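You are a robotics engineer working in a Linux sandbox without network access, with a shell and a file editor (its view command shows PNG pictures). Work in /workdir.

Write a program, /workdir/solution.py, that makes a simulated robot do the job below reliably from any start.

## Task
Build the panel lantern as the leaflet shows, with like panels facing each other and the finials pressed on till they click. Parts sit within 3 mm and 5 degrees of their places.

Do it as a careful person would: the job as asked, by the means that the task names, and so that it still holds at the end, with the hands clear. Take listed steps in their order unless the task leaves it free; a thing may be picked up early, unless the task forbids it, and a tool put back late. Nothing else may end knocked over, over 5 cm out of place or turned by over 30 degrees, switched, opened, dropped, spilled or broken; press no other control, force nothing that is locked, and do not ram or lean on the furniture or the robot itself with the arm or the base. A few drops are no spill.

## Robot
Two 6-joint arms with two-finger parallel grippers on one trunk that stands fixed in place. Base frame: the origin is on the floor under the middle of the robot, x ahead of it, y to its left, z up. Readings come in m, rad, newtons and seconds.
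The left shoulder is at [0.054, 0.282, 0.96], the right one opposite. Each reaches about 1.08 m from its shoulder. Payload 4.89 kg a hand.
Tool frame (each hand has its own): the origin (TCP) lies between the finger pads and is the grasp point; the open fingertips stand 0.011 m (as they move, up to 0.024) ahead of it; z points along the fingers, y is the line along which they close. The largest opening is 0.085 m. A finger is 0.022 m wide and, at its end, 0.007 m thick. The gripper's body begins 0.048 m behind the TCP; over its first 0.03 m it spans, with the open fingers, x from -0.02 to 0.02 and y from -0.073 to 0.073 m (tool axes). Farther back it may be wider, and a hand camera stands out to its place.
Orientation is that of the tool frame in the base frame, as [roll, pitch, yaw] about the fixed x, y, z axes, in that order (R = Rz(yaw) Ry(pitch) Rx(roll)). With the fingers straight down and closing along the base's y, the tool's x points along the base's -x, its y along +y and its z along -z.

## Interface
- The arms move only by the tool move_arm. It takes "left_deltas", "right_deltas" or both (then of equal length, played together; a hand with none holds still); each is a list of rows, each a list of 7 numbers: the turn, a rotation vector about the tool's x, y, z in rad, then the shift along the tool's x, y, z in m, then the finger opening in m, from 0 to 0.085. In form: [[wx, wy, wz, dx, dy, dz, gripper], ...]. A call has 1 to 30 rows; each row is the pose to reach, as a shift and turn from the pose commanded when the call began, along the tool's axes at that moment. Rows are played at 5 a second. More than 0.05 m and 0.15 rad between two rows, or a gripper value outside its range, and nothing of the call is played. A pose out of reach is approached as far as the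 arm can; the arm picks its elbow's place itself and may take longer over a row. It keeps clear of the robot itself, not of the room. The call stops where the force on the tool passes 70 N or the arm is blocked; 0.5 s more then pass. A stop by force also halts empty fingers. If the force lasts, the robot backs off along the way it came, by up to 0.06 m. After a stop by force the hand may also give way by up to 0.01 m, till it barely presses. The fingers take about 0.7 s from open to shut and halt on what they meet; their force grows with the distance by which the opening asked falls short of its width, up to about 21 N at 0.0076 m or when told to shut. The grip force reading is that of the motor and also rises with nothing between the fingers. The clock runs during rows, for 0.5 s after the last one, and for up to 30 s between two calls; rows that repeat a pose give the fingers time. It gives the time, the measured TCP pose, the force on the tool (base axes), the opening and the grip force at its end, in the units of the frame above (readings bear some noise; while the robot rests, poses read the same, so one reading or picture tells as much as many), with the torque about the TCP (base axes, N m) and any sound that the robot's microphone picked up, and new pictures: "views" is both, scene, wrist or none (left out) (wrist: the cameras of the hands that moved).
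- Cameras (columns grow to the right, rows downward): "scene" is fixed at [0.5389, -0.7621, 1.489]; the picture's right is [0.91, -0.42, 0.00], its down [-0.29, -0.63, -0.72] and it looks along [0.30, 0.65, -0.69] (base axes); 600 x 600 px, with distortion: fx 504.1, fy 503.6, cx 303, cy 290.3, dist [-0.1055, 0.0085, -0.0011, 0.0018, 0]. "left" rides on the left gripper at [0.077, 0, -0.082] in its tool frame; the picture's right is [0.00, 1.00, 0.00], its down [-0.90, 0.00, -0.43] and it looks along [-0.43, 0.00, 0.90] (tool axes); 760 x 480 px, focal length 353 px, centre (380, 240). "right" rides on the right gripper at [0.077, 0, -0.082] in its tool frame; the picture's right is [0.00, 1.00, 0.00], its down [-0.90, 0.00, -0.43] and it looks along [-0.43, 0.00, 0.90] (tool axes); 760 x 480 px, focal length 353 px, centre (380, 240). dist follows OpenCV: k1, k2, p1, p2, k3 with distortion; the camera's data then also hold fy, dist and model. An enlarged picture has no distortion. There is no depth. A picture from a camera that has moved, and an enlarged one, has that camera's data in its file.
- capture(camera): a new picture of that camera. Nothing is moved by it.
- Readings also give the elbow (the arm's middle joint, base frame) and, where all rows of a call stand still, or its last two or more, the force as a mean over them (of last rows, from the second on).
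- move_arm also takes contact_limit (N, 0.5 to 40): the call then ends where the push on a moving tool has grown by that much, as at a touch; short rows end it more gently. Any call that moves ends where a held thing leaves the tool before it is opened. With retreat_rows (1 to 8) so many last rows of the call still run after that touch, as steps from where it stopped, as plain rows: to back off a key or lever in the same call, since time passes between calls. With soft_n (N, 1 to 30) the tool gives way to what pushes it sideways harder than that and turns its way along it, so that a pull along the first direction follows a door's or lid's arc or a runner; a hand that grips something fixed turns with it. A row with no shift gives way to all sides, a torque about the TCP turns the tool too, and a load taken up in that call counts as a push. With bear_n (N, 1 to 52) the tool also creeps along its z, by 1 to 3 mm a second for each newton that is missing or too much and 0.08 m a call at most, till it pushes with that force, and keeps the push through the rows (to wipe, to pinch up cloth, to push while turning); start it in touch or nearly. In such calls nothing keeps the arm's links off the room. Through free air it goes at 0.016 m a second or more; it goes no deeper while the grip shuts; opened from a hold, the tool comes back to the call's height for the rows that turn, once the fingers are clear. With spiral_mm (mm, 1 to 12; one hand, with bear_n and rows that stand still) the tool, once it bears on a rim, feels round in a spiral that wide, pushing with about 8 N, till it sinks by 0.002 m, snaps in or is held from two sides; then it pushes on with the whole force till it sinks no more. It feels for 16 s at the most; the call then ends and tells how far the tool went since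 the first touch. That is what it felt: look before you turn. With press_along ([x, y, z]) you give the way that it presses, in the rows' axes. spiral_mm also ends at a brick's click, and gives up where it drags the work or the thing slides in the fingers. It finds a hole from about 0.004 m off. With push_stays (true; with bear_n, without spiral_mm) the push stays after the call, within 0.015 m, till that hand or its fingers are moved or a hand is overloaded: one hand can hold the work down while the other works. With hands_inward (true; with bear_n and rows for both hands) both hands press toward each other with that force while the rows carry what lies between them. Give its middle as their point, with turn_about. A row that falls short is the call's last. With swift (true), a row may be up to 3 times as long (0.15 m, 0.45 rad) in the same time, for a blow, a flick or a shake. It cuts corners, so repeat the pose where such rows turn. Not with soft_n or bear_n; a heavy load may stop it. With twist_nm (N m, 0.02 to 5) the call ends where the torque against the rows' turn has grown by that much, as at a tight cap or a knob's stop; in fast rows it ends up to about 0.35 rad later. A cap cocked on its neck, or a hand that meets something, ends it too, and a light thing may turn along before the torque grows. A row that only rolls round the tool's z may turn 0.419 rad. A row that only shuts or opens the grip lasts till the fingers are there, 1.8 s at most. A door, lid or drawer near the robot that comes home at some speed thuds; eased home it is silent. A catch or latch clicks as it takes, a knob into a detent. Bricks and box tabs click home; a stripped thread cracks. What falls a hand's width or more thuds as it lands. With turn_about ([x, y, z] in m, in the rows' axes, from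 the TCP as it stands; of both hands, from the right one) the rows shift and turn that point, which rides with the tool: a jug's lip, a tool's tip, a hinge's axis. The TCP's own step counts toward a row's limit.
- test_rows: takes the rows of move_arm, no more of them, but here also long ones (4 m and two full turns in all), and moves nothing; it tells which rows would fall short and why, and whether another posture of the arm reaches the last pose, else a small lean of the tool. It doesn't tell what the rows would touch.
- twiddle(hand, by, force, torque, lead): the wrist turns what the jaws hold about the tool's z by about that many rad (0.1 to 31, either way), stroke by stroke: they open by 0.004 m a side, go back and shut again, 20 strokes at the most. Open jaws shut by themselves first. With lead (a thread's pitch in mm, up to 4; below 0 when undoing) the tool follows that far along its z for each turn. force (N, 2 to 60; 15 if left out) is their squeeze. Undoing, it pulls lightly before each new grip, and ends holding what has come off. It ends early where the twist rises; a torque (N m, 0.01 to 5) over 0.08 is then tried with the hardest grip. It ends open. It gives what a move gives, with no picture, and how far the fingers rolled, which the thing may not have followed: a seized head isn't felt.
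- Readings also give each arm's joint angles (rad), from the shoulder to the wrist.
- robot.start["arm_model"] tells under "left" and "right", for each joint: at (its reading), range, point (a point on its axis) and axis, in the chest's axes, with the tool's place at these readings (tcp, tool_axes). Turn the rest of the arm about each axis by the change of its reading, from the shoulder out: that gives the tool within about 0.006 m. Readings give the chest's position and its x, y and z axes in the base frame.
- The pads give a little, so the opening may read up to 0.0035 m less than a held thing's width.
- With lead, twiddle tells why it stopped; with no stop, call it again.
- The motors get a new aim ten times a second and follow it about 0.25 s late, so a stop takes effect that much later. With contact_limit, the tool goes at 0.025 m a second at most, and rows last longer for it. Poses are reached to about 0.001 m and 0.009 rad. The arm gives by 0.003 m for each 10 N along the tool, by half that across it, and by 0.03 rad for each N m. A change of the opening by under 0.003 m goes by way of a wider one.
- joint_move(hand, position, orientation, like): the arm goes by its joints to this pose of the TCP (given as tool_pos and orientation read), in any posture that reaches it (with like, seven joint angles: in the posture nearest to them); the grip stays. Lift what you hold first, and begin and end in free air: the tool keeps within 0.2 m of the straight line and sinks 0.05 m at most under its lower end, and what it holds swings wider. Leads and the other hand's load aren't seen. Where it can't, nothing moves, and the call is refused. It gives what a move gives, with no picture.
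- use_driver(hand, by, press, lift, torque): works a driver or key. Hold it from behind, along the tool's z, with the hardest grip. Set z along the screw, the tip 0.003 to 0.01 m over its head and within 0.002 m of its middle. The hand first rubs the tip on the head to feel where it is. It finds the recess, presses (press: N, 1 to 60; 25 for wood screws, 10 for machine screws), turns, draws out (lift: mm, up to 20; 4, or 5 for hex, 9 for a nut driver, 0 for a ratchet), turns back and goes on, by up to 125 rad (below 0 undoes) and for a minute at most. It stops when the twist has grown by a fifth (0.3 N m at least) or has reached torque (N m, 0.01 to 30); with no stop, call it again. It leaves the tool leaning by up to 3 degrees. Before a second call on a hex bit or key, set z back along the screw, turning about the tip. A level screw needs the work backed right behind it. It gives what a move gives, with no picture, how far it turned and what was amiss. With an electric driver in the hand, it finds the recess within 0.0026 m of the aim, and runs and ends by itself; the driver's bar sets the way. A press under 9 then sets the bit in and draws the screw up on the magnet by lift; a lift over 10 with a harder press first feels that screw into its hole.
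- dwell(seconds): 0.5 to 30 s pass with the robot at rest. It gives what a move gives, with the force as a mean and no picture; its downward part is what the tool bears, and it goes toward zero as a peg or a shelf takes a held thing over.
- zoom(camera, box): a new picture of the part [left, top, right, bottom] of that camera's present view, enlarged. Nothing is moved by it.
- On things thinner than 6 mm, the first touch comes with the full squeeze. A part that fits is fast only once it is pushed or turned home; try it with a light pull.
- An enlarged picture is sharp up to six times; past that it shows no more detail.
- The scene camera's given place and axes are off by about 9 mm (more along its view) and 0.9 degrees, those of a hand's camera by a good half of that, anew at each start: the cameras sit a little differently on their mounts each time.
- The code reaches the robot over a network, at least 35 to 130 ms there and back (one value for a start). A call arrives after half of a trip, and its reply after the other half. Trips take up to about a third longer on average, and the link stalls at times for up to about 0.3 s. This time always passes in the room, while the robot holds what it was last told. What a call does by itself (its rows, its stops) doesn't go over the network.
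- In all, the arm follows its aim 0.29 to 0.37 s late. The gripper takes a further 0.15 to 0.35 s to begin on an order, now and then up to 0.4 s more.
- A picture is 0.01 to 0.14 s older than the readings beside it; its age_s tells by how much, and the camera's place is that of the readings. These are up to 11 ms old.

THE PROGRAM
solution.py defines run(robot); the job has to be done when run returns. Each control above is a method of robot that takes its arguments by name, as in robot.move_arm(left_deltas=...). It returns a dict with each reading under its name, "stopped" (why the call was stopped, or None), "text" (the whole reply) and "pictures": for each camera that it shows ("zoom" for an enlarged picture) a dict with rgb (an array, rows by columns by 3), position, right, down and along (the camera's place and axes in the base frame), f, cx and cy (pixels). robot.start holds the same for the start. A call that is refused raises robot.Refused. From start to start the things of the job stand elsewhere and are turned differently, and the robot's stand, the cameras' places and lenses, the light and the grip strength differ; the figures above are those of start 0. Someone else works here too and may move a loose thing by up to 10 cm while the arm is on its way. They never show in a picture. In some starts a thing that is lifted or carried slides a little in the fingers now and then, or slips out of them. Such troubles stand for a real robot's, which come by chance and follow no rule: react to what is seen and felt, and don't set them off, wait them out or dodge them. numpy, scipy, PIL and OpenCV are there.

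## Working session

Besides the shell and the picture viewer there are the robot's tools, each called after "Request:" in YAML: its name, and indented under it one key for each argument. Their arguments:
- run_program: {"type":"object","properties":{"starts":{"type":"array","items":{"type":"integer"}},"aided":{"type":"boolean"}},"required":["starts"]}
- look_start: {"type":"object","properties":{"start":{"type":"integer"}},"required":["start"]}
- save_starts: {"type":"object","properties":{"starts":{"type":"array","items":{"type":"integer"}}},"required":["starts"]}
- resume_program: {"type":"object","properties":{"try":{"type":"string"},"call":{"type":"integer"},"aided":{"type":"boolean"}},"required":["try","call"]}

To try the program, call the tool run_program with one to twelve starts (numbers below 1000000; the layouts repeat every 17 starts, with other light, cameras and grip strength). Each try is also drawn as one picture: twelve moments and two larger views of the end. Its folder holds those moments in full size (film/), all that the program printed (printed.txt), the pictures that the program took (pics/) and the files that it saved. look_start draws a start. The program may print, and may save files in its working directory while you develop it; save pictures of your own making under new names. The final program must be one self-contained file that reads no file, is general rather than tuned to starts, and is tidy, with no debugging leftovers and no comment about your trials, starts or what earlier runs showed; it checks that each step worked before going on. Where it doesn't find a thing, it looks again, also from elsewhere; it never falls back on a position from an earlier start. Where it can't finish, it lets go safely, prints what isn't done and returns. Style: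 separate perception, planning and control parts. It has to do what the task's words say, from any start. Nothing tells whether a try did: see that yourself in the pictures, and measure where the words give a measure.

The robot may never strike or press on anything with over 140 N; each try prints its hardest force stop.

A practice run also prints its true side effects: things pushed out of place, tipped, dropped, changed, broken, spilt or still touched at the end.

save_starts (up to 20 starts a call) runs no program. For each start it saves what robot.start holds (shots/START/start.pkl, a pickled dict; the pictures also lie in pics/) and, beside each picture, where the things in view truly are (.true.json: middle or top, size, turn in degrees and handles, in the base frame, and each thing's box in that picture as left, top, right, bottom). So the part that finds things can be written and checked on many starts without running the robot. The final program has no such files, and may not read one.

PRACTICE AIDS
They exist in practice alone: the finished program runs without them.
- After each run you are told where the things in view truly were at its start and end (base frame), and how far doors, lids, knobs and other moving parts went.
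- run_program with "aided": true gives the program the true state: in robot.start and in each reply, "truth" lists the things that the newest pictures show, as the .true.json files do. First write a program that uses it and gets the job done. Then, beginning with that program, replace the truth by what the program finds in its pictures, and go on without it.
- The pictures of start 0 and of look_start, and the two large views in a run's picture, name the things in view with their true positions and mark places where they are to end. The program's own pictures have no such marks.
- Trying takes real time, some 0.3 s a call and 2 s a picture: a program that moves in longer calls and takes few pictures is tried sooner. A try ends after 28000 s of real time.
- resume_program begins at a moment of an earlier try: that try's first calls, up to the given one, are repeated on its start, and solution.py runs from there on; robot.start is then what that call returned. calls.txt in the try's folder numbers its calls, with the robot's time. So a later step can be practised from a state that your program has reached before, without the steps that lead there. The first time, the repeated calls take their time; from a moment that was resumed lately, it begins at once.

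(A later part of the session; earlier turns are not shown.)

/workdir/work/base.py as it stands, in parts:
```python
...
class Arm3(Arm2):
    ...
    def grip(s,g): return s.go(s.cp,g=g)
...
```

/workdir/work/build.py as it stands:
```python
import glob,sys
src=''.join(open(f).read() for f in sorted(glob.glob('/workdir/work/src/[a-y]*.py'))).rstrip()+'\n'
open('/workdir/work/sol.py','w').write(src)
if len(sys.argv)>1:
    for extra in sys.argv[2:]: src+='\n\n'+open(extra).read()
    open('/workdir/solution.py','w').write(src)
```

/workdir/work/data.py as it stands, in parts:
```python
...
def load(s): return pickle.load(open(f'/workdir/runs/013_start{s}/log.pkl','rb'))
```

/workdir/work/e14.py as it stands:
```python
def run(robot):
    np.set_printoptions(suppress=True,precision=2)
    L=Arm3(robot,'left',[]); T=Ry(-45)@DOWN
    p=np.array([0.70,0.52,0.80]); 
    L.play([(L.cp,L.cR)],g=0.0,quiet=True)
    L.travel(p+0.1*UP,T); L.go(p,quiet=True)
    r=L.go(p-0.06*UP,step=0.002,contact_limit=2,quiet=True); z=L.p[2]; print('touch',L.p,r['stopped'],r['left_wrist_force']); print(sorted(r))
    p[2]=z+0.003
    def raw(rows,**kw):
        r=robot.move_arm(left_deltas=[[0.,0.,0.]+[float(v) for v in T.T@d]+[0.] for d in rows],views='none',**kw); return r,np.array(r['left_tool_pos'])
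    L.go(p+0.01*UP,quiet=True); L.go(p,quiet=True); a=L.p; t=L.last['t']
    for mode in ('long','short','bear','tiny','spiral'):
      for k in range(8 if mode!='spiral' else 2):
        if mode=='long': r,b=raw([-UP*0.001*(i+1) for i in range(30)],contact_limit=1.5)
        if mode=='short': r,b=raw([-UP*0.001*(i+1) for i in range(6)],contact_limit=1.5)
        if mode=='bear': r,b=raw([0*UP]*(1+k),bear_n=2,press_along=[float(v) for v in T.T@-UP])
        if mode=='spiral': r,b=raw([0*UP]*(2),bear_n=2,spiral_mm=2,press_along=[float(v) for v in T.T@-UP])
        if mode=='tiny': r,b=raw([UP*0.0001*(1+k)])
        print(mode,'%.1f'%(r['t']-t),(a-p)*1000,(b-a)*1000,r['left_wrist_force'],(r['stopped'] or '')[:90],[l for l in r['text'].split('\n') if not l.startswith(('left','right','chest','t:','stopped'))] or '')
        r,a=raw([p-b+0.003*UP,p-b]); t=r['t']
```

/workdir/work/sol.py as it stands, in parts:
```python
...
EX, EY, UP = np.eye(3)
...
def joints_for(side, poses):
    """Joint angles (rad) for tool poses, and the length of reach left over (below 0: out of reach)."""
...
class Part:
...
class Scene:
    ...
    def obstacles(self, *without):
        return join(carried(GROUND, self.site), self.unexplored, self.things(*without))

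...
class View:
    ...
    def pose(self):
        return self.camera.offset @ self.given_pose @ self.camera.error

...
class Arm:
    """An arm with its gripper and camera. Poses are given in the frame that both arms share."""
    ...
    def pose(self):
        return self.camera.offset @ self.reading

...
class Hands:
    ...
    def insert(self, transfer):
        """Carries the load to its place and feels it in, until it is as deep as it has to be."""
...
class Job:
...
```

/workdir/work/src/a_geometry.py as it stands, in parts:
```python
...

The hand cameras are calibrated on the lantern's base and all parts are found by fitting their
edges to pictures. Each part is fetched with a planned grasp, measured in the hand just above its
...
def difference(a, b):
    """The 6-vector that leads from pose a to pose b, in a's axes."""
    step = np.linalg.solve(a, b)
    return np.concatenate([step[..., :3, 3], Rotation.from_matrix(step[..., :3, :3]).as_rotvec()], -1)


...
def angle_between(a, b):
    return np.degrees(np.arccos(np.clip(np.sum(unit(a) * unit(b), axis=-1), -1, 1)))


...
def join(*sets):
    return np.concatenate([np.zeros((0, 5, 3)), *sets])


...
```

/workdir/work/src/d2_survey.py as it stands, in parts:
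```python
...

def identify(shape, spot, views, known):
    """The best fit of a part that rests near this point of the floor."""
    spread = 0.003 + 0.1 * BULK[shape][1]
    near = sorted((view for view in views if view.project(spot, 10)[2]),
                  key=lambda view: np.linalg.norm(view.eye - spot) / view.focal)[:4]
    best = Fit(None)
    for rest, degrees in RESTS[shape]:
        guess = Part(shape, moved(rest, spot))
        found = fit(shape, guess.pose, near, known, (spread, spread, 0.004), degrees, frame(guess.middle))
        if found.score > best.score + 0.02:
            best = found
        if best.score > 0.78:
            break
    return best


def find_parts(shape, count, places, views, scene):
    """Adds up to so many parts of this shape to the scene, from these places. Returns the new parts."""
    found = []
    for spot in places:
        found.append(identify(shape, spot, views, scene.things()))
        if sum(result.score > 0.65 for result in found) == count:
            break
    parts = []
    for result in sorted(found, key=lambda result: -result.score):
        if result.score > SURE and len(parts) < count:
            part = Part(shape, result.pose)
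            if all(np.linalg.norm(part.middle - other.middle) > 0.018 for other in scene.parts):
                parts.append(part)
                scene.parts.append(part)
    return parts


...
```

```bash
cd /workdir/work; cat > dev.py <<'E'
# ---- development wrapper (not part of the final program) ----
import pickle as _pk, time as _tm, traceback as _tb, os as _os, resource as _rs
np.set_printoptions(suppress=True,precision=1,linewidth=220)
_L=open('log.txt','w',buffering=1); _D={'views':[],'fits':[],'truth':[]}; _S={'t':0,'depth':0,'n':0,'job':None,'truth':[],'tag':''}
def _log(*a): print('%6.1f'%_S['t'],' '*_S['depth'],*a,file=_L)
def _rel(p):
    j=_S['job']; return (np.asarray(p)-(j.scene.site[:3,3] if j else 0))*1000
class _Robot:
    def __init__(s,r): s.r=r; s.start=r.start; s.Refused=r.Refused
    def move_arm(s,**k):
        r=s.r.move_arm(**k); _S['t']=r['t']; _S['n']+=1; _S['last']=(k,r); return r
    def zoom(s,**k):
        r=s.r.zoom(**k); _S['n']+=1; _S['truth']=r.get('truth') or []; _D['truth'].append(_S['truth']); return r
_play=Arm.play
def _p(self,poses,**o):
    try: return _play(self,poses,**o)
    finally:
        k,r=_S['last']; d=difference(poses[-1],self.pose)
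        _log('#%d'%_S['n'],self.side[0],'%d rows'%len(poses),_rel(self.pose[:3,3]),'e',(self.pose-poses[-1])[:3,3]*1000,'%.2f'%np.degrees(np.linalg.norm(d[3:])),'F',np.array(r[self.side+'_wrist_force']),'w%.1f'%(self.width*1000),'sl%.0f'%(1000*joints_for(self.side,self.pose)[1]),o or '',('load',_rel(self.load.pose[:3,3])) if self.load else '',(r['stopped'] or '')[:70].replace('the force on the tool changed by as much as was asked','touch'),*[l for l in r['text'].split('\n') if not l.startswith(('left','right','chest','t:','stopped'))])
Arm.play=_p
_look=Arm.look
def _lk(self,points,rb):
    v=_look(self,points,rb); v.id=len(_D['views']); _os.makedirs('v',exist_ok=True); cv2.imwrite('v/%03d.png'%v.id,v.rgb[:,:,::-1],[cv2.IMWRITE_PNG_COMPRESSION,1])
    _D['views'].append(dict(side=self.side,given_pose=v.given_pose,focal=v.focal,centre=v.centre,robot_boxes=v.robot_boxes,tag=_S['tag'],t=_S['t']))
    _log('view',v.id,self.side[0],'f%.0f'%v.focal,'eye',_rel(v.eye)); return v
Arm.look=_lk
_fit=fit
def fit(shape,guess,views,obstacles,metres,degrees,pivot=None):
    f=_fit(shape,guess,views,obstacles,metres,degrees,pivot)
    who=_tb.extract_stack(limit=3); who=who[-2].name if who[-2].name!='refit' else who[-3].name
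    if who not in('calibrate','identify'):
        a,b=Part(shape,guess),Part(shape,f.pose); tr=_near(b)
        _log('fit',len(_D['fits']),shape.name,[v.id for v in views],'%.2f/%d'%(f.score,f.count),'mid',_rel(b.middle),'d0',(f.pose-guess)[:3,3]*1000,'dR',np.degrees(guess[:3,:3]@difference(guess,f.pose)[3:]),'tilt%.1f'%angle_between(f.pose[:3,2],UP),tr)
    _D['fits'].append(dict(shape=shape.name,guess=guess,views=[v.id for v in views],obstacles=obstacles.astype(np.float32),metres=metres,degrees=degrees,pivot=pivot,pose=f.pose,score=f.score,who=who,tag=_S['tag']))
    return f
def _near(b):
    T=[t for t in _S['truth'] if b.shape.name.split()[-1] in t['name']]
    if not T: return ''
    t=min(T,key=lambda t:np.linalg.norm(t['centre']-b.middle)); return 'TRUE-fit %s t%s'%((t['centre']-b.middle)*1000,t.get('tilt'))
def _desc(x):
    if isinstance(x,Part): return '%s@%s t%.0f'%(x.shape.name,_rel(x.middle).round(),angle_between(x.pose[:3,2],UP))
    if isinstance(x,Shape): return x.name
    if isinstance(x,Arm): return x.side
    if isinstance(x,Transfer): return '%s %s t%.0f%s c%.1f %s'%(_desc(x.part),x.side,angle_between(x.grip[:3,2],-UP),'^' if x.grip[2,0]>0.01 else '',x.cost,x.style)
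    if isinstance(x,Search): return str(x.offset*1000)
    if isinstance(x,Fit): return 'Fit %.2f %s'%(x.score,None if x.pose is None else _rel(x.pose[:3,3]))
    if isinstance(x,(bool,int,float,np.bool_)): return str(x)
    if isinstance(x,list) and x and isinstance(x[0],Part): return ', '.join(map(_desc,x))
    return ''
def _wrap(f,name):
    def g(*a,**k):
        if name=='install': _S['tag']='%s%d'%(a[1].name,a[2])
        _log('>',name,*filter(None,map(_desc,a))); _S['depth']+=1
        try: r=f(*a,**k)
        except Exception as e: _S['depth']-=1; _log('!',name,repr(e)); raise
        _S['depth']-=1
        if _desc(r): _log('<',name,_desc(r))
        return r
    return g
for _c,_ns in ((Job,'survey search inspect carry_out set_aside clear_the_way install'),(Hands,'park pick confirm measure insert plunge send_home release')):
    for _n in _ns.split():
        if hasattr(_c,_n): setattr(_c,_n,_wrap(getattr(_c,_n),_n))
identify=_wrap(identify,'identify'); find_parts=_wrap(find_parts,'find_parts')
_init=Job.__init__
def _ji(s,r): _S['job']=s; _init(s,r)
Job.__init__=_ji
_run=run
def run(robot):
    try: _run(_Robot(robot))
    except Exception: _log(_tb.format_exc()); print(_tb.format_exc()[-600:])
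    finally:
        j=_S['job']; _D['cams']={k:(a.camera.gain,a.camera.error,a.camera.offset) for k,a in j.hands.arms.items()}; _D['site']=j.scene.site
        _D['parts']=[(p.shape.name,p.pose) for p in j.scene.parts]
        _pk.dump(_D,open('dev.pkl','wb')); m='t %.0f s, cpu %.0f s, %d views, %d calls, %d MB'%(_S['t'],_tm.process_time(),len(_D['views']),_S['n'],_rs.getrusage(0).ru_maxrss/1024); _log(m); print(m)
E
python3 build.py x dev.py; cd /tmp && python3 -c "
import sys; sys.path.insert(0,'/workdir'); import solution"
```

```text
(no output)
```

Request:
run_program:
  starts: [5]
  aided: true

```text
start 5: the program ran to its end; ended at 1043 s after 515 calls; force stops 0; side effects: none; picture: runs/016_start5/film.png
truly, at the start (base frame, m): battery candle middle [0.678, -0.179, 0.773], turned 141.0 degrees; opal chimney middle [0.825, -0.264, 0.789], turned 109.0 degrees; grooved post middle [0.719, 0.4, 0.835], turned -90.0 degrees; grooved post middle [0.784, 0.4, 0.835], turned -90.0 degrees; grooved post middle [0.849, 0.4, 0.835], turned -90.0 degrees; grooved post middle [0.914, 0.4, 0.835], turned -90.0 degrees; fabric panel middle [0.85, 0.29, 0.811], turned -90.0 degrees; fabric panel middle [0.718, 0.29, 0.812], turned -90.0 degrees; fabric panel middle [0.915, 0.29, 0.811], turned -90.0 degrees; fabric panel middle [0.785, 0.29, 0.811], turned -90.0 degrees; crown frame middle [0.864, -0.1, 0.769], turned -90.0 degrees; opal diffuser middle [0.932, -0.28, 0.765], turned -115.0 degrees; finial middle [0.815, 0.236, 0.764], turned 19.0 degrees; finial middle [0.651, -0.297, 0.752], turned 78.0 degrees; finial middle [0.649, -0.057, 0.752], turned -37.0 degrees; finial middle [0.804, -0.325, 0.752], turned 152.0 degrees
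truly, at the end (base frame, m): grooved post middle [0.811, 0.042, 0.839], turned -180.0 degrees; grooved post middle [0.927, 0.042, 0.839], turned -90.0 degrees; grooved post middle [0.811, 0.158, 0.839], turned -91.0 degrees; grooved post middle [0.927, 0.158, 0.839], turned -90.0 degrees; fabric panel middle [0.927, 0.1, 0.837], turned -90.0 degrees; fabric panel middle [0.869, 0.157, 0.837], turned 0.0 degrees; fabric panel middle [0.811, 0.1, 0.837], turned -90.0 degrees; fabric panel middle [0.869, 0.041, 0.837], turned 0.0 degrees; crown frame middle [0.869, 0.1, 0.903], turned -89.0 degrees; opal diffuser middle [0.87, 0.1, 0.915], turned -89.0 degrees; finial middle [0.927, 0.158, 0.921], turned 34.0 degrees; finial middle [0.811, 0.158, 0.921], turned 79.0 degrees; finial middle [0.927, 0.042, 0.921], turned -68.0 degrees; finial middle [0.811, 0.042, 0.921], turned 105.0 degrees
finial: the hand met something on its way to the finial
The lantern is built.
t 1043 s, cpu 84 s, 122 views, 515 calls, 157 MB
```

View /workdir/runs/016_start5/film.png

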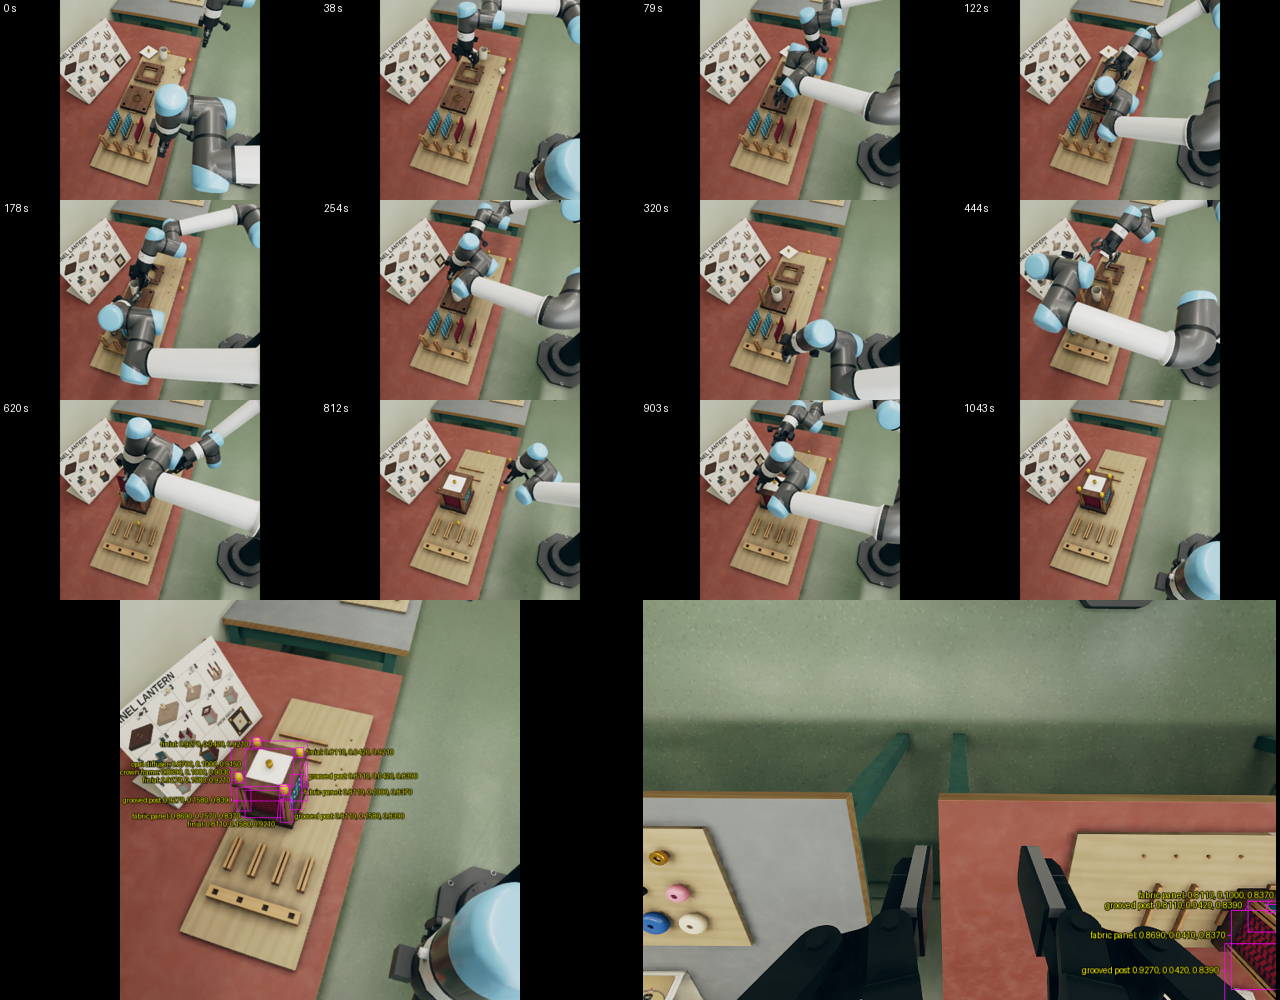

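```bash
cd /workdir/runs/016_start5; ls; du -sh .; wc log.txt; grep -nE "> (install|pick|plunge)|fit |!|snap|thud" log.txt | cut -c1-200 | head -150
```

```text
calls.txt
dev.pkl
film
film.png
log.txt
pics
printed.txt
solution.py
v
114M	.
  940 16365 89846 log.txt
28:  38.3   fit 36 leaflet [0, 1, 2, 3, 4, 5, 6, 7, 8] 0.69/585 mid [ 210.  -100.5  101.5] d0 [1.2 6.3 6. ] dR [-0.  -0.  -0.2] tilt0.1 
78:  73.4  > install candle 0
88:  82.0    > pick candle@[-191. -278.   -2.] t1 left t30 c0.6 (0, 0)
93:  90.3      fit 130 candle [15] 0.79/87 mid [-191.5 -278.2   -2.9] d0 [-0.   0.  -0.8] dR [ 0.1 -0.3  0. ] tilt0.4 TRUE-fit [ 0.2 -0.3 -0.4] t0
103: 110.2      fit 131 base [16, 17] 0.79/141 mid [0.2 0.5 4.1] d0 [0.2 0.5 0.1] dR [-0.   0.  -0.1] tilt0.0 
104: 110.2      fit 132 candle [16, 17] 0.56/145 mid [ 3.4  0.7 44.7] d0 [ 1.5 -0.8 -0.1] dR [ 0.3 -1.4 -0.4] tilt1.5 TRUE-fit [-0.7 -0.1  0.1] t2
106: 112.0     > plunge left candle@[-1.  1. 47.] t0 left t30 c0.6 (0, 0) [0. 0. 0.]
114: 121.2     > plunge left candle@[-0. -0. 33.] t0 left t30 c0.6 (0, 0) [ 0.1  0.2 -0. ]
131: 137.2    fit 133 base [18, 19] 0.76/123 mid [0.  0.5 4.1] d0 [-0.1 -0.  -0. ] dR [ 0.  -0.  -0.1] tilt0.0 
132: 137.2    fit 134 candle [18, 19] 0.72/128 mid [-0.5 -0.1 23.1] d0 [-0.7 -0.5  1.5] dR [0.5 0.1 0. ] tilt0.4 TRUE-fit [-0.8 -0.4 -0.4] t0
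133: 137.2  > install chimney 0
143: 145.2    > pick chimney@[ -44. -364.   12.] t0 right t30 c0.4 (0, 0)
148: 155.4      fit 141 chimney [22] 0.77/132 mid [ -44.  -363.4   11.7] d0 [ 0.   1.  -0.4] dR [ 0.  -0.1 -0. ] tilt0.4 TRUE-fit [-0.3 -0.   1. ] t0
162: 178.3      fit 142 base [23, 24] 0.74/179 mid [-0.2  0.4  4.2] d0 [-0.2 -0.1  0.1] dR [-0.   0.   0.2] tilt0.0 
163: 178.3      fit 143 chimney [23, 24] 0.58/226 mid [ 1.1  0.6 94. ] d0 [-0.4 -1.4  0.2] dR [-0.7  0.5 -0.1] tilt1.1 TRUE-fit [-0.4 -0.1  1.7] t1
165: 180.2     > plunge right chimney@[-0. -1. 93.] t0 right t30 c0.4 (0, 0) [0. 0. 0.]
181: 197.0    fit 144 base [25, 26] 0.77/156 mid [-0.4  0.2  4.3] d0 [-0.2 -0.2  0.1] dR [-0.  0. -0.] tilt0.1 
182: 197.0    fit 145 chimney [25, 26] 0.74/264 mid [-1.1 -0.1 37.8] d0 [-0.8 -0.5  0.2] dR [-0.1 -0.1  0. ] tilt0.1 TRUE-fit [-0.2 -0.4  1. ] t0
183: 197.0  > install post 0
185: 197.0    > pick post@[-84. 300.  57.] t0 left t25 c0.4 (0, 0)
190: 203.7      fit 146 post [27] 0.73/75 mid [-84.2 300.3  56.7] d0 [ 0.3  0.1 -0.2] dR [-0.1 -0.2  0. ] tilt0.3 TRUE-fit [-1.1  0.2  2.1] t0
204: 229.3      fit 147 base [28, 29] 0.74/111 mid [-0.2  0.4  5. ] d0 [0.2 0.2 0.7] dR [-0.  -0.  -0.2] tilt0.1 
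205: 229.3      fit 148 post [28, 29] 0.70/229 mid [ 57.7 -54.1  96.6] d0 [-0.4 -0.5  1.6] dR [-0.1  0.1 -1. ] tilt0.4 TRUE-fit [-0.  -0.4  0.2] t0
207: 231.2     > plunge left post@[ 58. -60.  98.] t0 left t25 c0.4 (0, 0) [0. 0. 0.]
216: 241.7     > plunge left post@[ 57. -58.  85.] t0 left t25 c0.4 (0, 0) [ 0.1 -0.2  0. ]
232: 258.1    fit 149 base [30, 31] 0.69/87 mid [-0.7  0.3  5. ] d0 [-0.5 -0.  -0. ] dR [0. 0. 0.] tilt0.0 
233: 258.1    fit 150 post [30, 31] 0.71/300 mid [ 57.6 -57.7  61.5] d0 [ 0.2  0.1 -0.5] dR [-0.1 -0.1 -0.3] tilt0.2 TRUE-fit [0.1 0.2 1.2] t0
234: 258.1  > install post 1
236: 258.1    > pick post@[ 46. 300.  57.] t0 left t25 c0.4 (0, 0)
240: 263.4      fit 151 post [32] 0.70/82 mid [ 46.5 300.2  56.5] d0 [ 0.5  0.  -0.4] dR [-0.1  0.1  0. ] tilt0.2 TRUE-fit [-1.8  0.3  2.3] t0
250: 280.9      fit 152 base [33, 34] 0.75/87 mid [-0.3  0.2  4.6] d0 [ 0.4 -0.1 -0.4] dR [-0.  -0.  -0.1] tilt0.0 
251: 280.9      fit 153 post [33, 34] 0.68/233 mid [58.1 58.4 98.3] d0 [ 0.6 -0.6  1.6] dR [-0.2 -0.1 -0.1] tilt0.5 TRUE-fit [-0.4  0.1  1.5] t0
253: 282.7     > plunge left post@[58. 59. 97.] t0 left t25 c0.4 (0, 0) [0. 0. 0.]
270: 301.5    fit 154 base [35, 36] 0.71/54 mid [-0.3  0.5  4.3] d0 [-0.   0.2 -0.3] dR [ 0.   0.  -0.1] tilt0.0 
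271: 301.5    fit 155 post [35, 36] 0.74/302 mid [58.2 58.2 60.9] d0 [ 0.2  0.2 -0.6] dR [-0.1 -0.  -0.2] tilt0.1 TRUE-fit [-0.5  0.3  1.8] t0
272: 301.5  > install post 2
274: 301.5    > pick post@[-149.  300.   57.] t0 left t25 c0.4 (0, 0)
278: 306.3      fit 156 post [37] 0.75/127 mid [-149.5  300.4   56.8] d0 [-0.2  0.1 -0.1] dR [-0.1 -0.1 -0. ] tilt0.2 TRUE-fit [-0.8  0.1  2. ] t0
291: 330.7      fit 157 base [38, 39] 0.82/143 mid [0.1 0.6 4.1] d0 [ 0.4  0.1 -0.2] dR [ 0.  -0.   0.4] tilt0.0 
292: 330.7      fit 158 post [38, 39] 0.73/253 mid [-59.4 -59.   95.8] d0 [ 0.6 -1.1  2.3] dR [-0.3 -0.2  0.4] tilt0.4 TRUE-fit [-0.9 -0.4  0.9] t0
294: 332.5     > plunge left post@[-58. -57.  96.] t0 left t25 c0.4 (0, 0) [0. 0. 0.]
303: 343.1     > plunge left post@[-59. -58.  83.] t0 left t25 c0.4 (0, 0) [ 0.3 -0.  -0. ]
317: 356.7    fit 159 base [40, 41] 0.83/122 mid [0.  0.6 4.1] d0 [-0.1 -0.  -0.1] dR [ 0. -0. -0.] tilt0.1 
318: 356.7    fit 160 post [40, 41] 0.74/304 mid [-58.3 -57.7  61.2] d0 [-0.5 -0.9  0.1] dR [-0.3  0.2  0.1] tilt0.3 TRUE-fit [0.  0.2 1.6] t0
319: 356.7  > install post 3
321: 356.7    > pick post@[-19. 300.  57.] t0 left t25 c0.3 (0, 0)
325: 361.9      fit 161 post [42] 0.75/128 mid [-19.2 300.2  56.6] d0 [-0.1  0.1 -0.2] dR [-0.1  0.1  0.1] tilt0.1 TRUE-fit [-1.1  0.3  2.1] t0
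335: 377.1      fit 162 base [43, 44] 0.80/113 mid [-0.   0.   4.4] d0 [-0.1 -0.5  0.3] dR [0.  0.  0.1] tilt0.1 
336: 377.1      fit 163 post [43, 44] 0.74/236 mid [-57.   59.1  96.4] d0 [1.2 0.5 0.2] dR [ 0.2  0.1 -0.1] tilt0.1 TRUE-fit [-0.3  0.5  0.3] t0
338: 379.0     > plunge left post@[-58.  58.  96.] t0 left t25 c0.3 (0, 0) [0. 0. 0.]
347: 389.2     > plunge left post@[-58.  58.  84.] t0 left t25 c0.3 (0, 0) [-0.4 -0.3  0. ]
356: 399.1     > plunge left post@[-58.  57.  85.] t0 left t25 c0.3 (0, 0) [-0.4 -0.4  0. ]
373: 417.5    fit 164 base [45, 46] 0.82/88 mid [0.1 0.  4.3] d0 [ 0.1 -0.  -0.1] dR [-0.  0.  0.] tilt0.1 
374: 417.5    fit 165 post [45, 46] 0.77/305 mid [-57.8  58.1  61.2] d0 [ 0.2 -0.2 -0.4] dR [-0.2 -0.  -0.1] tilt0.1 TRUE-fit [-0.5  0.4  1.6] t0
375: 417.5  > install blue panel 0
377: 417.5    > pick blue panel@[-19. 190.  33.] t0 left t45 c3.7 (0, 0)
382: 426.8      fit 166 blue panel [47] 0.70/98 mid [-18.5 189.9  33.3] d0 [-0.6 -0.1 -0. ] dR [0.  1.3 0.1] tilt1.3 TRUE-fit [-0.8  0.6  1.4] t1
392: 442.1      fit 167 base [48, 49] 0.89/5 mid [0.4 0.2 4.4] d0 [0.3 0.2 0.1] dR [ 0.  -0.  -0.1] tilt0.1 
393: 442.1      fit 168 post [48, 49] 0.69/131 mid [ 57.4 -58.7  62.2] d0 [-0.2 -0.3  0.6] dR [0.5 0.  1.6] tilt0.3 TRUE-fit [0.3 1.2 0.6] t0
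394: 442.1      fit 169 post [48, 49] 0.67/186 mid [58.1 58.9 61.1] d0 [-0.2  0.2  0.1] dR [-0.3  0.1  0.8] tilt0.5 TRUE-fit [-0.4 -0.3  1.7] t0
395: 442.1      fit 170 blue panel [48, 49] 0.72/116 mid [ 57.4  -0.5 214.1] d0 [-0.7 -2.2 -0.7] dR [ 0.1  0.1 -0.3] tilt0.1 TRUE-fit [ 0.3  3.  -0.3] t0
397: 444.0     > plunge left blue panel@[ 57.   0. 209.] t0 left t45 c3.7 (0, 0) [0. 0. 0.]
409: 459.1        fit 171 base [50, 51] 0.80/24 mid [-0.3  0.6  4.1] d0 [-0.7  0.4 -0.3] dR [ 0.  0. -0.] tilt0.1 
410: 459.1        fit 172 post [50, 51] 0.71/175 mid [ 57.6 -58.8  62.1] d0 [ 0.3 -0.2 -0.1] dR [-0.1 -0.  -1.1] tilt0.3 TRUE-fit [0.1 1.3 0.7] t0
411: 459.1        fit 173 post [50, 51] 0.68/180 mid [58.6 61.1 61.3] d0 [0.6 0.7 0.3] dR [-1.1 -0.1  0.5] tilt1.6 TRUE-fit [-0.9 -0.5  1.5] t2
412: 459.1        fit 174 blue panel [50, 51] 0.65/119 mid [ 58.7   1.  147.8] d0 [ 0.7  0.7 -1.5] dR [ 0.2 -0.4  0. ] tilt0.3 TRUE-fit [0.  2.5 0.9] t0
416: 462.2     > plunge left blue panel@[ 59.   1. 182.] t0 left t45 c3.7 (0, 0) [-0.2 -0.1 -0. ]
428: 475.6        fit 175 base [52, 53] 0.81/26 mid [-0.3  0.8  4. ] d0 [ 0.1  0.2 -0.1] dR [ 0.  0. -0.] tilt0.1 
429: 475.6        fit 176 post [52, 53] 0.74/172 mid [ 57.7 -58.6  61.8] d0 [ 0.  -0.2 -0.3] dR [-0.3  0.1 -0.3] tilt0.0 TRUE-fit [-0.   1.1  1. ] t0
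430: 475.6        fit 177 post [52, 53] 0.70/179 mid [58.5 61.4 61.3] d0 [0.  0.4 0. ] dR [ 0.  -0.1 -0.2] tilt1.5 TRUE-fit [-0.8 -0.9  1.4] t2
431: 475.6        fit 178 blue panel [52, 53] 0.68/116 mid [ 58.2   3.2 150. ] d0 [ 0.1  1.9 -0.2] dR [0.2 0.2 0.1] tilt0.1 TRUE-fit [-0.5  1.3  0.8] t0
441: 488.1    fit 179 base [54, 55] 0.78/44 mid [0.1 1.1 4.1] d0 [0.4 0.2 0.2] dR [-0.  -0.  -0.2] tilt0.1 
442: 488.1    fit 180 blue panel [54, 55] 0.69/96 mid [57.8 -0.4 59.2] d0 [ 0.2 -2.9 -0.3] dR [-1.9 -0.2 -0.8] tilt1.8 TRUE-fit [-1.1  1.9  1.6] t0
443: 488.1  > install blue panel 1
445: 488.1    > pick blue panel@[ 46. 190.  33.] t0 left t15 c0.7 (0, 0)
449: 491.9      fit 181 blue panel [56] 0.72/96 mid [ 45.1 190.2  33.1] d0 [-0.7  0.3 -0.3] dR [0.1 0.1 0.2] tilt0.1 TRUE-fit [-0.4  0.4  1.6] t0
459: 506.5      fit 182 base [57, 58] 0.77/54 mid [0.  0.5 4.3] d0 [-0.1 -0.6  0.1] dR [-0.   0.   0.2] tilt0.1 
460: 506.5      fit 183 post [57, 58] 0.71/147 mid [-58.1 -57.7  61. ] d0 [-0.1 -0.1 -0.2] dR [-0.1  0.2 -0.1] tilt0.5 TRUE-fit [-0.2  0.2  1.8] t0
461: 506.5      fit 184 post [57, 58] 0.66/234 mid [-57.8  58.3  61.2] d0 [0.2 0.  0. ] dR [-0.1 -0.2  0.2] tilt0.3 TRUE-fit [-0.5  0.2  1.6] t0
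462: 506.5      fit 185 blue panel [57, 58] 0.68/172 mid [-55.7  -2.2 211.3] d0 [ 0.1 -1.   1.2] dR [-0.6 -0.2 -0.6] tilt0.6 TRUE-fit [ 0.4  2.7 -0.6] t0
464: 508.4     > plunge left blue panel@[-58.  -0. 210.] t0 left t15 c0.7 (0, 0) [0. 0. 0.]
476: 523.5        fit 186 base [59, 60] 0.76/50 mid [0.2 0.6 4.2] d0 [ 0.2  0.2 -0.1] dR [-0.  0. -0.] tilt0.1 
477: 523.5        fit 187 post [59, 60] 0.69/159 mid [-58.2 -58.5  61.2] d0 [ 0.1 -0.5  0.2] dR [ 0.2 -0.1  0. ] tilt0.3 TRUE-fit [-0.1  1.   1.5] t0
478: 523.5        fit 188 post [59, 60] 0.56/194 mid [-58.4  57.5  61.1] d0 [-0.2 -0.  -0. ] dR [ 0.6 -0.3  0. ] tilt0.7 TRUE-fit [-0.9  2.1  1.6] t1
479: 523.5        fit 189 blue panel [59, 60] 0.59/176 mid [-58.4   0.6 148.3] d0 [ 0.1  1.8 -1.5] dR [ 1.1 -0.1  0.2] tilt0.9 TRUE-fit [0.1 2.  0.4] t1
489: 535.8    fit 190 base [61, 62] 0.77/47 mid [0.4 0.9 4.3] d0 [0.2 0.3 0.1] dR [-0.   0.   0.3] tilt0.0 
490: 535.8    fit 191 blue panel [61, 62] 0.68/105 mid [-57.    1.9  59.5] d0 [ 0.8 -0.4 -0.2] dR [-1.3 -0.1 -0.3] tilt1.3 TRUE-fit [-1.3 -0.4  1.2] t0
491: 535.8  > install red panel 2
493: 535.8    > pick red panel@[-84. 190.  33.] t0 left t30 c0.7 (0, 0)
497: 540.9      fit 192 red panel [63] 0.77/101 mid [-85.1 189.8  33.3] d0 [-1.  -0.2 -0.1] dR [0.  0.2 0.1] tilt0.2 TRUE-fit [-0.2  0.7  1.4] t0
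510: 564.7      fit 193 base [64, 65] 0.84/40 mid [0.6 0.1 4.1] d0 [ 0.2 -0.9 -0.2] dR [-0.   0.  -0.1] tilt0.1 
511: 564.7      fit 194 post [64, 65] 0.73/182 mid [ 58.2 -58.   61.2] d0 [ 0.4  0.3 -0.6] dR [-0.2  0.   0.2] tilt0.2 TRUE-fit [-0.5  0.5  1.6] t0
512: 564.7      fit 195 post [64, 65] 0.74/159 mid [-57.6 -58.   61. ] d0 [ 0.7 -0.  -0.2] dR [-0.4 -0.1 -0.8] tilt0.6 TRUE-fit [-0.7  0.6  1.7] t0
513: 564.7      fit 196 red panel [64, 65] 0.71/220 mid [  2.  -58.8 208.3] d0 [ 1.6 -0.4  0.4] dR [-0.3 -0.2  0.3] tilt0.4 TRUE-fit [-1.3 -0.7  1.5] t0
515: 566.7     > plunge left red panel@[ -0. -58. 210.] t0 left t30 c0.7 (0, 0) [0. 0. 0.]
527: 581.9        fit 197 base [66, 67] 0.84/36 mid [ 0.6 -0.1  3.9] d0 [ 0.1 -0.2 -0.2] dR [-0.   0.  -0.1] tilt0.1 
528: 581.9        fit 198 post [66, 67] 0.75/170 mid [ 58.2 -57.7  61.1] d0 [ 0.3  0.1 -0. ] dR [-0.2 -0.2  0.8] tilt0.4 TRUE-fit [-0.5  0.2  1.6] t0
529: 581.9        fit 199 post [66, 67] 0.72/210 mid [-58.1 -57.5  61. ] d0 [0.3 0.2 0. ] dR [-0.2 -0.6 -0. ] tilt0.9 TRUE-fit [-1.2  0.   1.7] t1
530: 581.9        fit 200 red panel [66, 67] 0.68/193 mid [ -0.6 -56.8 149.1] d0 [-0.3 -0.1 -0.3] dR [ 0.1  0.1 -0.1] tilt0.3 TRUE-fit [-1.7 -0.7  1.7] t0
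540: 593.7    fit 201 base [68, 69] 0.80/69 mid [0.6 0.  4.2] d0 [-0.   0.1  0.3] dR [-0.  0.  0.] tilt0.1 
541: 593.7    fit 202 red panel [68, 69] 0.61/100 mid [  0.9 -57.6  59.8] d0 [0.7 0.8 0.5] dR [ 0.2 -0.3 -0.6] tilt0.4 TRUE-fit [-2.2 -0.9  1. ] t0
542: 593.7  > install red panel 3
544: 593.7    > pick red panel@[-149.  190.   33.] t0 left t15 c0.4 (0, 0)
548: 599.7      fit 203 red panel [70] 0.76/120 mid [-149.8  190.1   33.3] d0 [-0.7 -0.1 -0.1] dR [-0.   0.2  0.1] tilt0.2 TRUE-fit [-0.5  0.4  1.4] t0
558: 615.5      fit 204 base [71, 72] 0.75/22 mid [0.6 0.2 4.2] d0 [-0.   0.1  0. ] dR [ 0.  -0.   0.1] tilt0.1 
559: 615.5      fit 205 post [71, 72] 0.76/180 mid [58.5 58.6 61.5] d0 [-0.1 -0.8  0.1] dR [ 1.5  0.1 -0.7] tilt0.1 TRUE-fit [-0.8 -0.   1.3] t0
560: 615.5      fit 206 post [71, 72] 0.69/125 mid [-57.4  58.4  61.4] d0 [0.3 0.1 0.2] dR [-0.6  0.6 -0.4] tilt0.3 TRUE-fit [-0.9  0.1  1.4] t0
561: 615.5      fit 207 red panel [71, 72] 0.70/222 mid [ -0.8  60.2 212.1] d0 [0.8 0.1 0.4] dR [-0.2  0.1  0.4] tilt0.4 TRUE-fit [-1.5 -0.7  0.6] t0
563: 617.4     > plunge left red panel@[  1.  60. 210.] t0 left t15 c0.4 (0, 0) [0. 0. 0.]
575: 632.3        fit 208 base [73, 74] 0.85/15 mid [0.3 0.  4.1] d0 [-0.3 -0.1 -0.1] dR [-0.  0. -0.] tilt0.1 
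576: 632.3        fit 209 post [73, 74] 0.75/151 mid [58.3 58.  61.7] d0 [ 0.  -0.5  0.2] dR [ 0.1 -0.1 -0.4] tilt0.3 TRUE-fit [-0.6  0.6  1.1] t0
577: 632.3        fit 210 post [73, 74] 0.71/158 mid [-57.4  58.4  61.4] d0 [ 0.1  0.1 -0. ] dR [ 0.1 -0.  -0.1] tilt0.2 TRUE-fit [-0.9  0.1  1.4] t0
578: 632.3        fit 211 red panel [73, 74] 0.65/191 mid [  0.7  58.2 150. ] d0 [ 0.1 -0.3 -0. ] dR [ 0.1  0.  -0. ] tilt0.4 TRUE-fit [-1.  -0.6  0.8] t0
588: 644.6    fit 212 base [75, 76] 0.86/28 mid [0.7 0.1 4.2] d0 [0.5 0.1 0.1] dR [ 0.  0. -0.] tilt0.1 
589: 644.6    fit 213 red panel [75, 76] 0.66/78 mid [ 0.4 57.9 60. ] d0 [-0.1 -0.4  0.4] dR [-0.3  0.1  0.3] tilt0.3 TRUE-fit [-0.7 -0.3  0.7] t0
590: 644.6  > install crown 0
592: 644.6    > pick crown@[  -5. -200.   -9.] t0 right t30 c0.4 (0, 0)
597: 650.5      fit 214 crown [77] 0.79/222 mid [  -5.2 -199.5   -9. ] d0 [ 0.1  0.7 -0.3] dR [ 0.1 -0.1 -0.1] tilt0.1 TRUE-fit [-0.1  0.   1.8] t0
611: 673.8      fit 215 base [78, 79] 0.78/20 mid [-0.5  0.2  4.1] d0 [-1.2  0.1 -0.1] dR [ 0.  -0.  -0.2] tilt0.1 
612: 673.8      fit 216 post [78, 79] 0.70/78 mid [ 57.7 -58.   61. ] d0 [-0.2 -0.  -0.1] dR [ 0.2 -0.2 -1.8] tilt0.4 TRUE-fit [-0.   0.5  1.8] t0
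613: 673.8      fit 217 post [78, 79] 0.75/108 mid [58.3 57.9 61. ] d0 [-0.1 -0.1 -0.6] dR [-0.   0.1  0.4] tilt0.2 TRUE-fit [-0.6 -0.4  1.7] t0
614: 673.8      fit 218 post [78, 79] 0.71/169 mid [-58.5 -57.8  61.1] d0 [-0.7 -0.2  0.1] dR [0.1 0.3 1. ] tilt0.7 TRUE-fit [0.2 0.3 1.6] t0
615: 673.8      fit 219 post [78, 79] 0.75/122 mid [-57.8  58.   60.8] d0 [-0.5 -0.2 -0.5] dR [ 0.2  0.1 -0.8] tilt0.0 TRUE-fit [-0.5  0.6  1.9] t0
616: 673.8      fit 220 crown [78, 79] 0.75/378 mid [ -0.5   0.  164. ] d0 [-0.2 -0.5 -0.1] dR [-0.1  0.1 -0.3] tilt0.2 TRUE-fit [ 0.2 -0.5  1.8] t0
618: 676.2     > plunge right crown@[  0.   1. 161.] t0 right t30 c0.4 (0, 0) [0. 0. 0.]
635: 694.8    fit 221 base [80, 81] 0.82/20 mid [-0.4  0.2  4.1] d0 [0. 0. 0.] dR [-0.  0.  0.] tilt0.1 
636: 694.8    fit 222 crown [80, 81] 0.76/442 mid [  0.3   0.2 125.2] d0 [0.6 0.  0.1] dR [-0.   0.   0.2] tilt0.1 TRUE-fit [-0.6  0.3  1.5] t0
637: 694.8  > install diffuser 0
648: 705.5    > pick diffuser@[  63. -380.  -13.] t0 right t30 c0.4 (0, 0)
653: 713.8      fit 226 diffuser [84] 0.81/191 mid [  62.8 -379.6  -13.1] d0 [ 0.1  0.6 -0.3] dR [-0.2 -0.  -0. ] tilt0.1 TRUE-fit [-0.1  0.1  1.8] t0
663: 729.0      fit 227 crown [85, 86] 0.74/267 mid [  0.3   0.4 125.3] d0 [0.1 0.2 0.1] dR [ 0.1 -0.   0.1] tilt0.1 TRUE-fit [-0.6  0.2  1.5] t0
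664: 729.0      fit 228 diffuser [85, 86] 0.55/317 mid [ -2.3  -1.  165.4] d0 [-0.5  0.1 -0.6] dR [-0.1 -0.  -0.3] tilt0.2 TRUE-fit [-0.  -0.4  2.4] t0
666: 730.9     > plunge right diffuser@[  1.   2. 163.] t0 right t30 c0.4 (0, 0) [0. 0. 0.]
675: 741.7     > plunge right diffuser@[ -1.   1. 146.] t0 right t30 c0.4 (0, 0) [ 0.2  0.  -0. ]
692: 757.4    fit 229 crown [87, 88] 0.74/268 mid [  0.5   0.3 125.4] d0 [ 0.2 -0.1  0.1] dR [-0.1  0.1  0. ] tilt0.2 TRUE-fit [ 0.2 -0.8  1.4] t0
693: 757.4    fit 230 diffuser [87, 88] 0.72/377 mid [  1.1   0.2 137.1] d0 [ 0.8 -0.2  1.3] dR [-0.2  0.   0.2] tilt0.2 TRUE-fit [-0.4 -0.7  1.7] t0
694: 757.4  > install finial 0
705: 768.5    > pick finial@[-221. -157.  -25.] t1 left t30 c0.7 (0, 0)
713: 782.9      fit 240 finial [91] 0.82/47 mid [-219.1 -156.9  -25.6] d0 [ 1.6 -0.3 -0.6] dR [-0.4 -0.3 -0. ] tilt0.6 TRUE-fit [-1.2  0.4  1.3] t0
715: 787.3    ! pick Mishap('the hand met something on its way to the finial')
727: 798.1   ! carry_out Mishap('the hand met something on its way to the finial')
728: 798.1  ! install Mishap('the hand met something on its way to the finial')
729: 798.1  > install finial 0
739: 804.1    > pick finial@[-220. -156.  -25.] t1 left t30 c0.7 (0, 0)
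747: 813.4      fit 259 finial [96] 0.82/48 mid [-219.5 -156.7  -25.6] d0 [ 1.  -0.3 -0.9] dR [-0.1 -0.4  0. ] tilt1.3 TRUE-fit [-0.8  0.2  1.4] t0
757: 830.7      fit 260 crown [97, 98] 0.67/88 mid [  0.9   1.4 126.2] d0 [0.4 1.1 0.8] dR [-0.   0.1 -0.1] tilt0.3 TRUE-fit [-0.3 -1.9  0.6] t0
758: 830.7      fit 261 post [97, 98] 0.69/62 mid [ 57.9 -57.9  61.7] d0 [-0.2  0.1  0.7] dR [-0.   0.3  0.7] tilt0.2 TRUE-fit [-0.2  0.4  1.1] t0
759: 830.7      fit 262 finial [97, 98] 0.37/62 mid [ 57.8 -56.  167. ] d0 [-1.5  1.4  1.3] dR [-0.6  0.   0.2] tilt0.9 TRUE-fit [-0.1 -0.4 -0.2] t1
761: 832.6     > plunge left finial@[ 57. -57. 169.] t0 left t30 c0.7 (0, 0) [0. 0. 0.]
770: 845.4       #418 l 8 rows [ 54.  -55.  159.5] e [-0.3 -0.8  5.3] 0.20 F [ 0.   0.3 -0.2] w20.0 sl72 {'contact_limit': 3} ('load', array([ 57.4, -58.5, 132.1])) stopped in row 5 (left hand): the f
```

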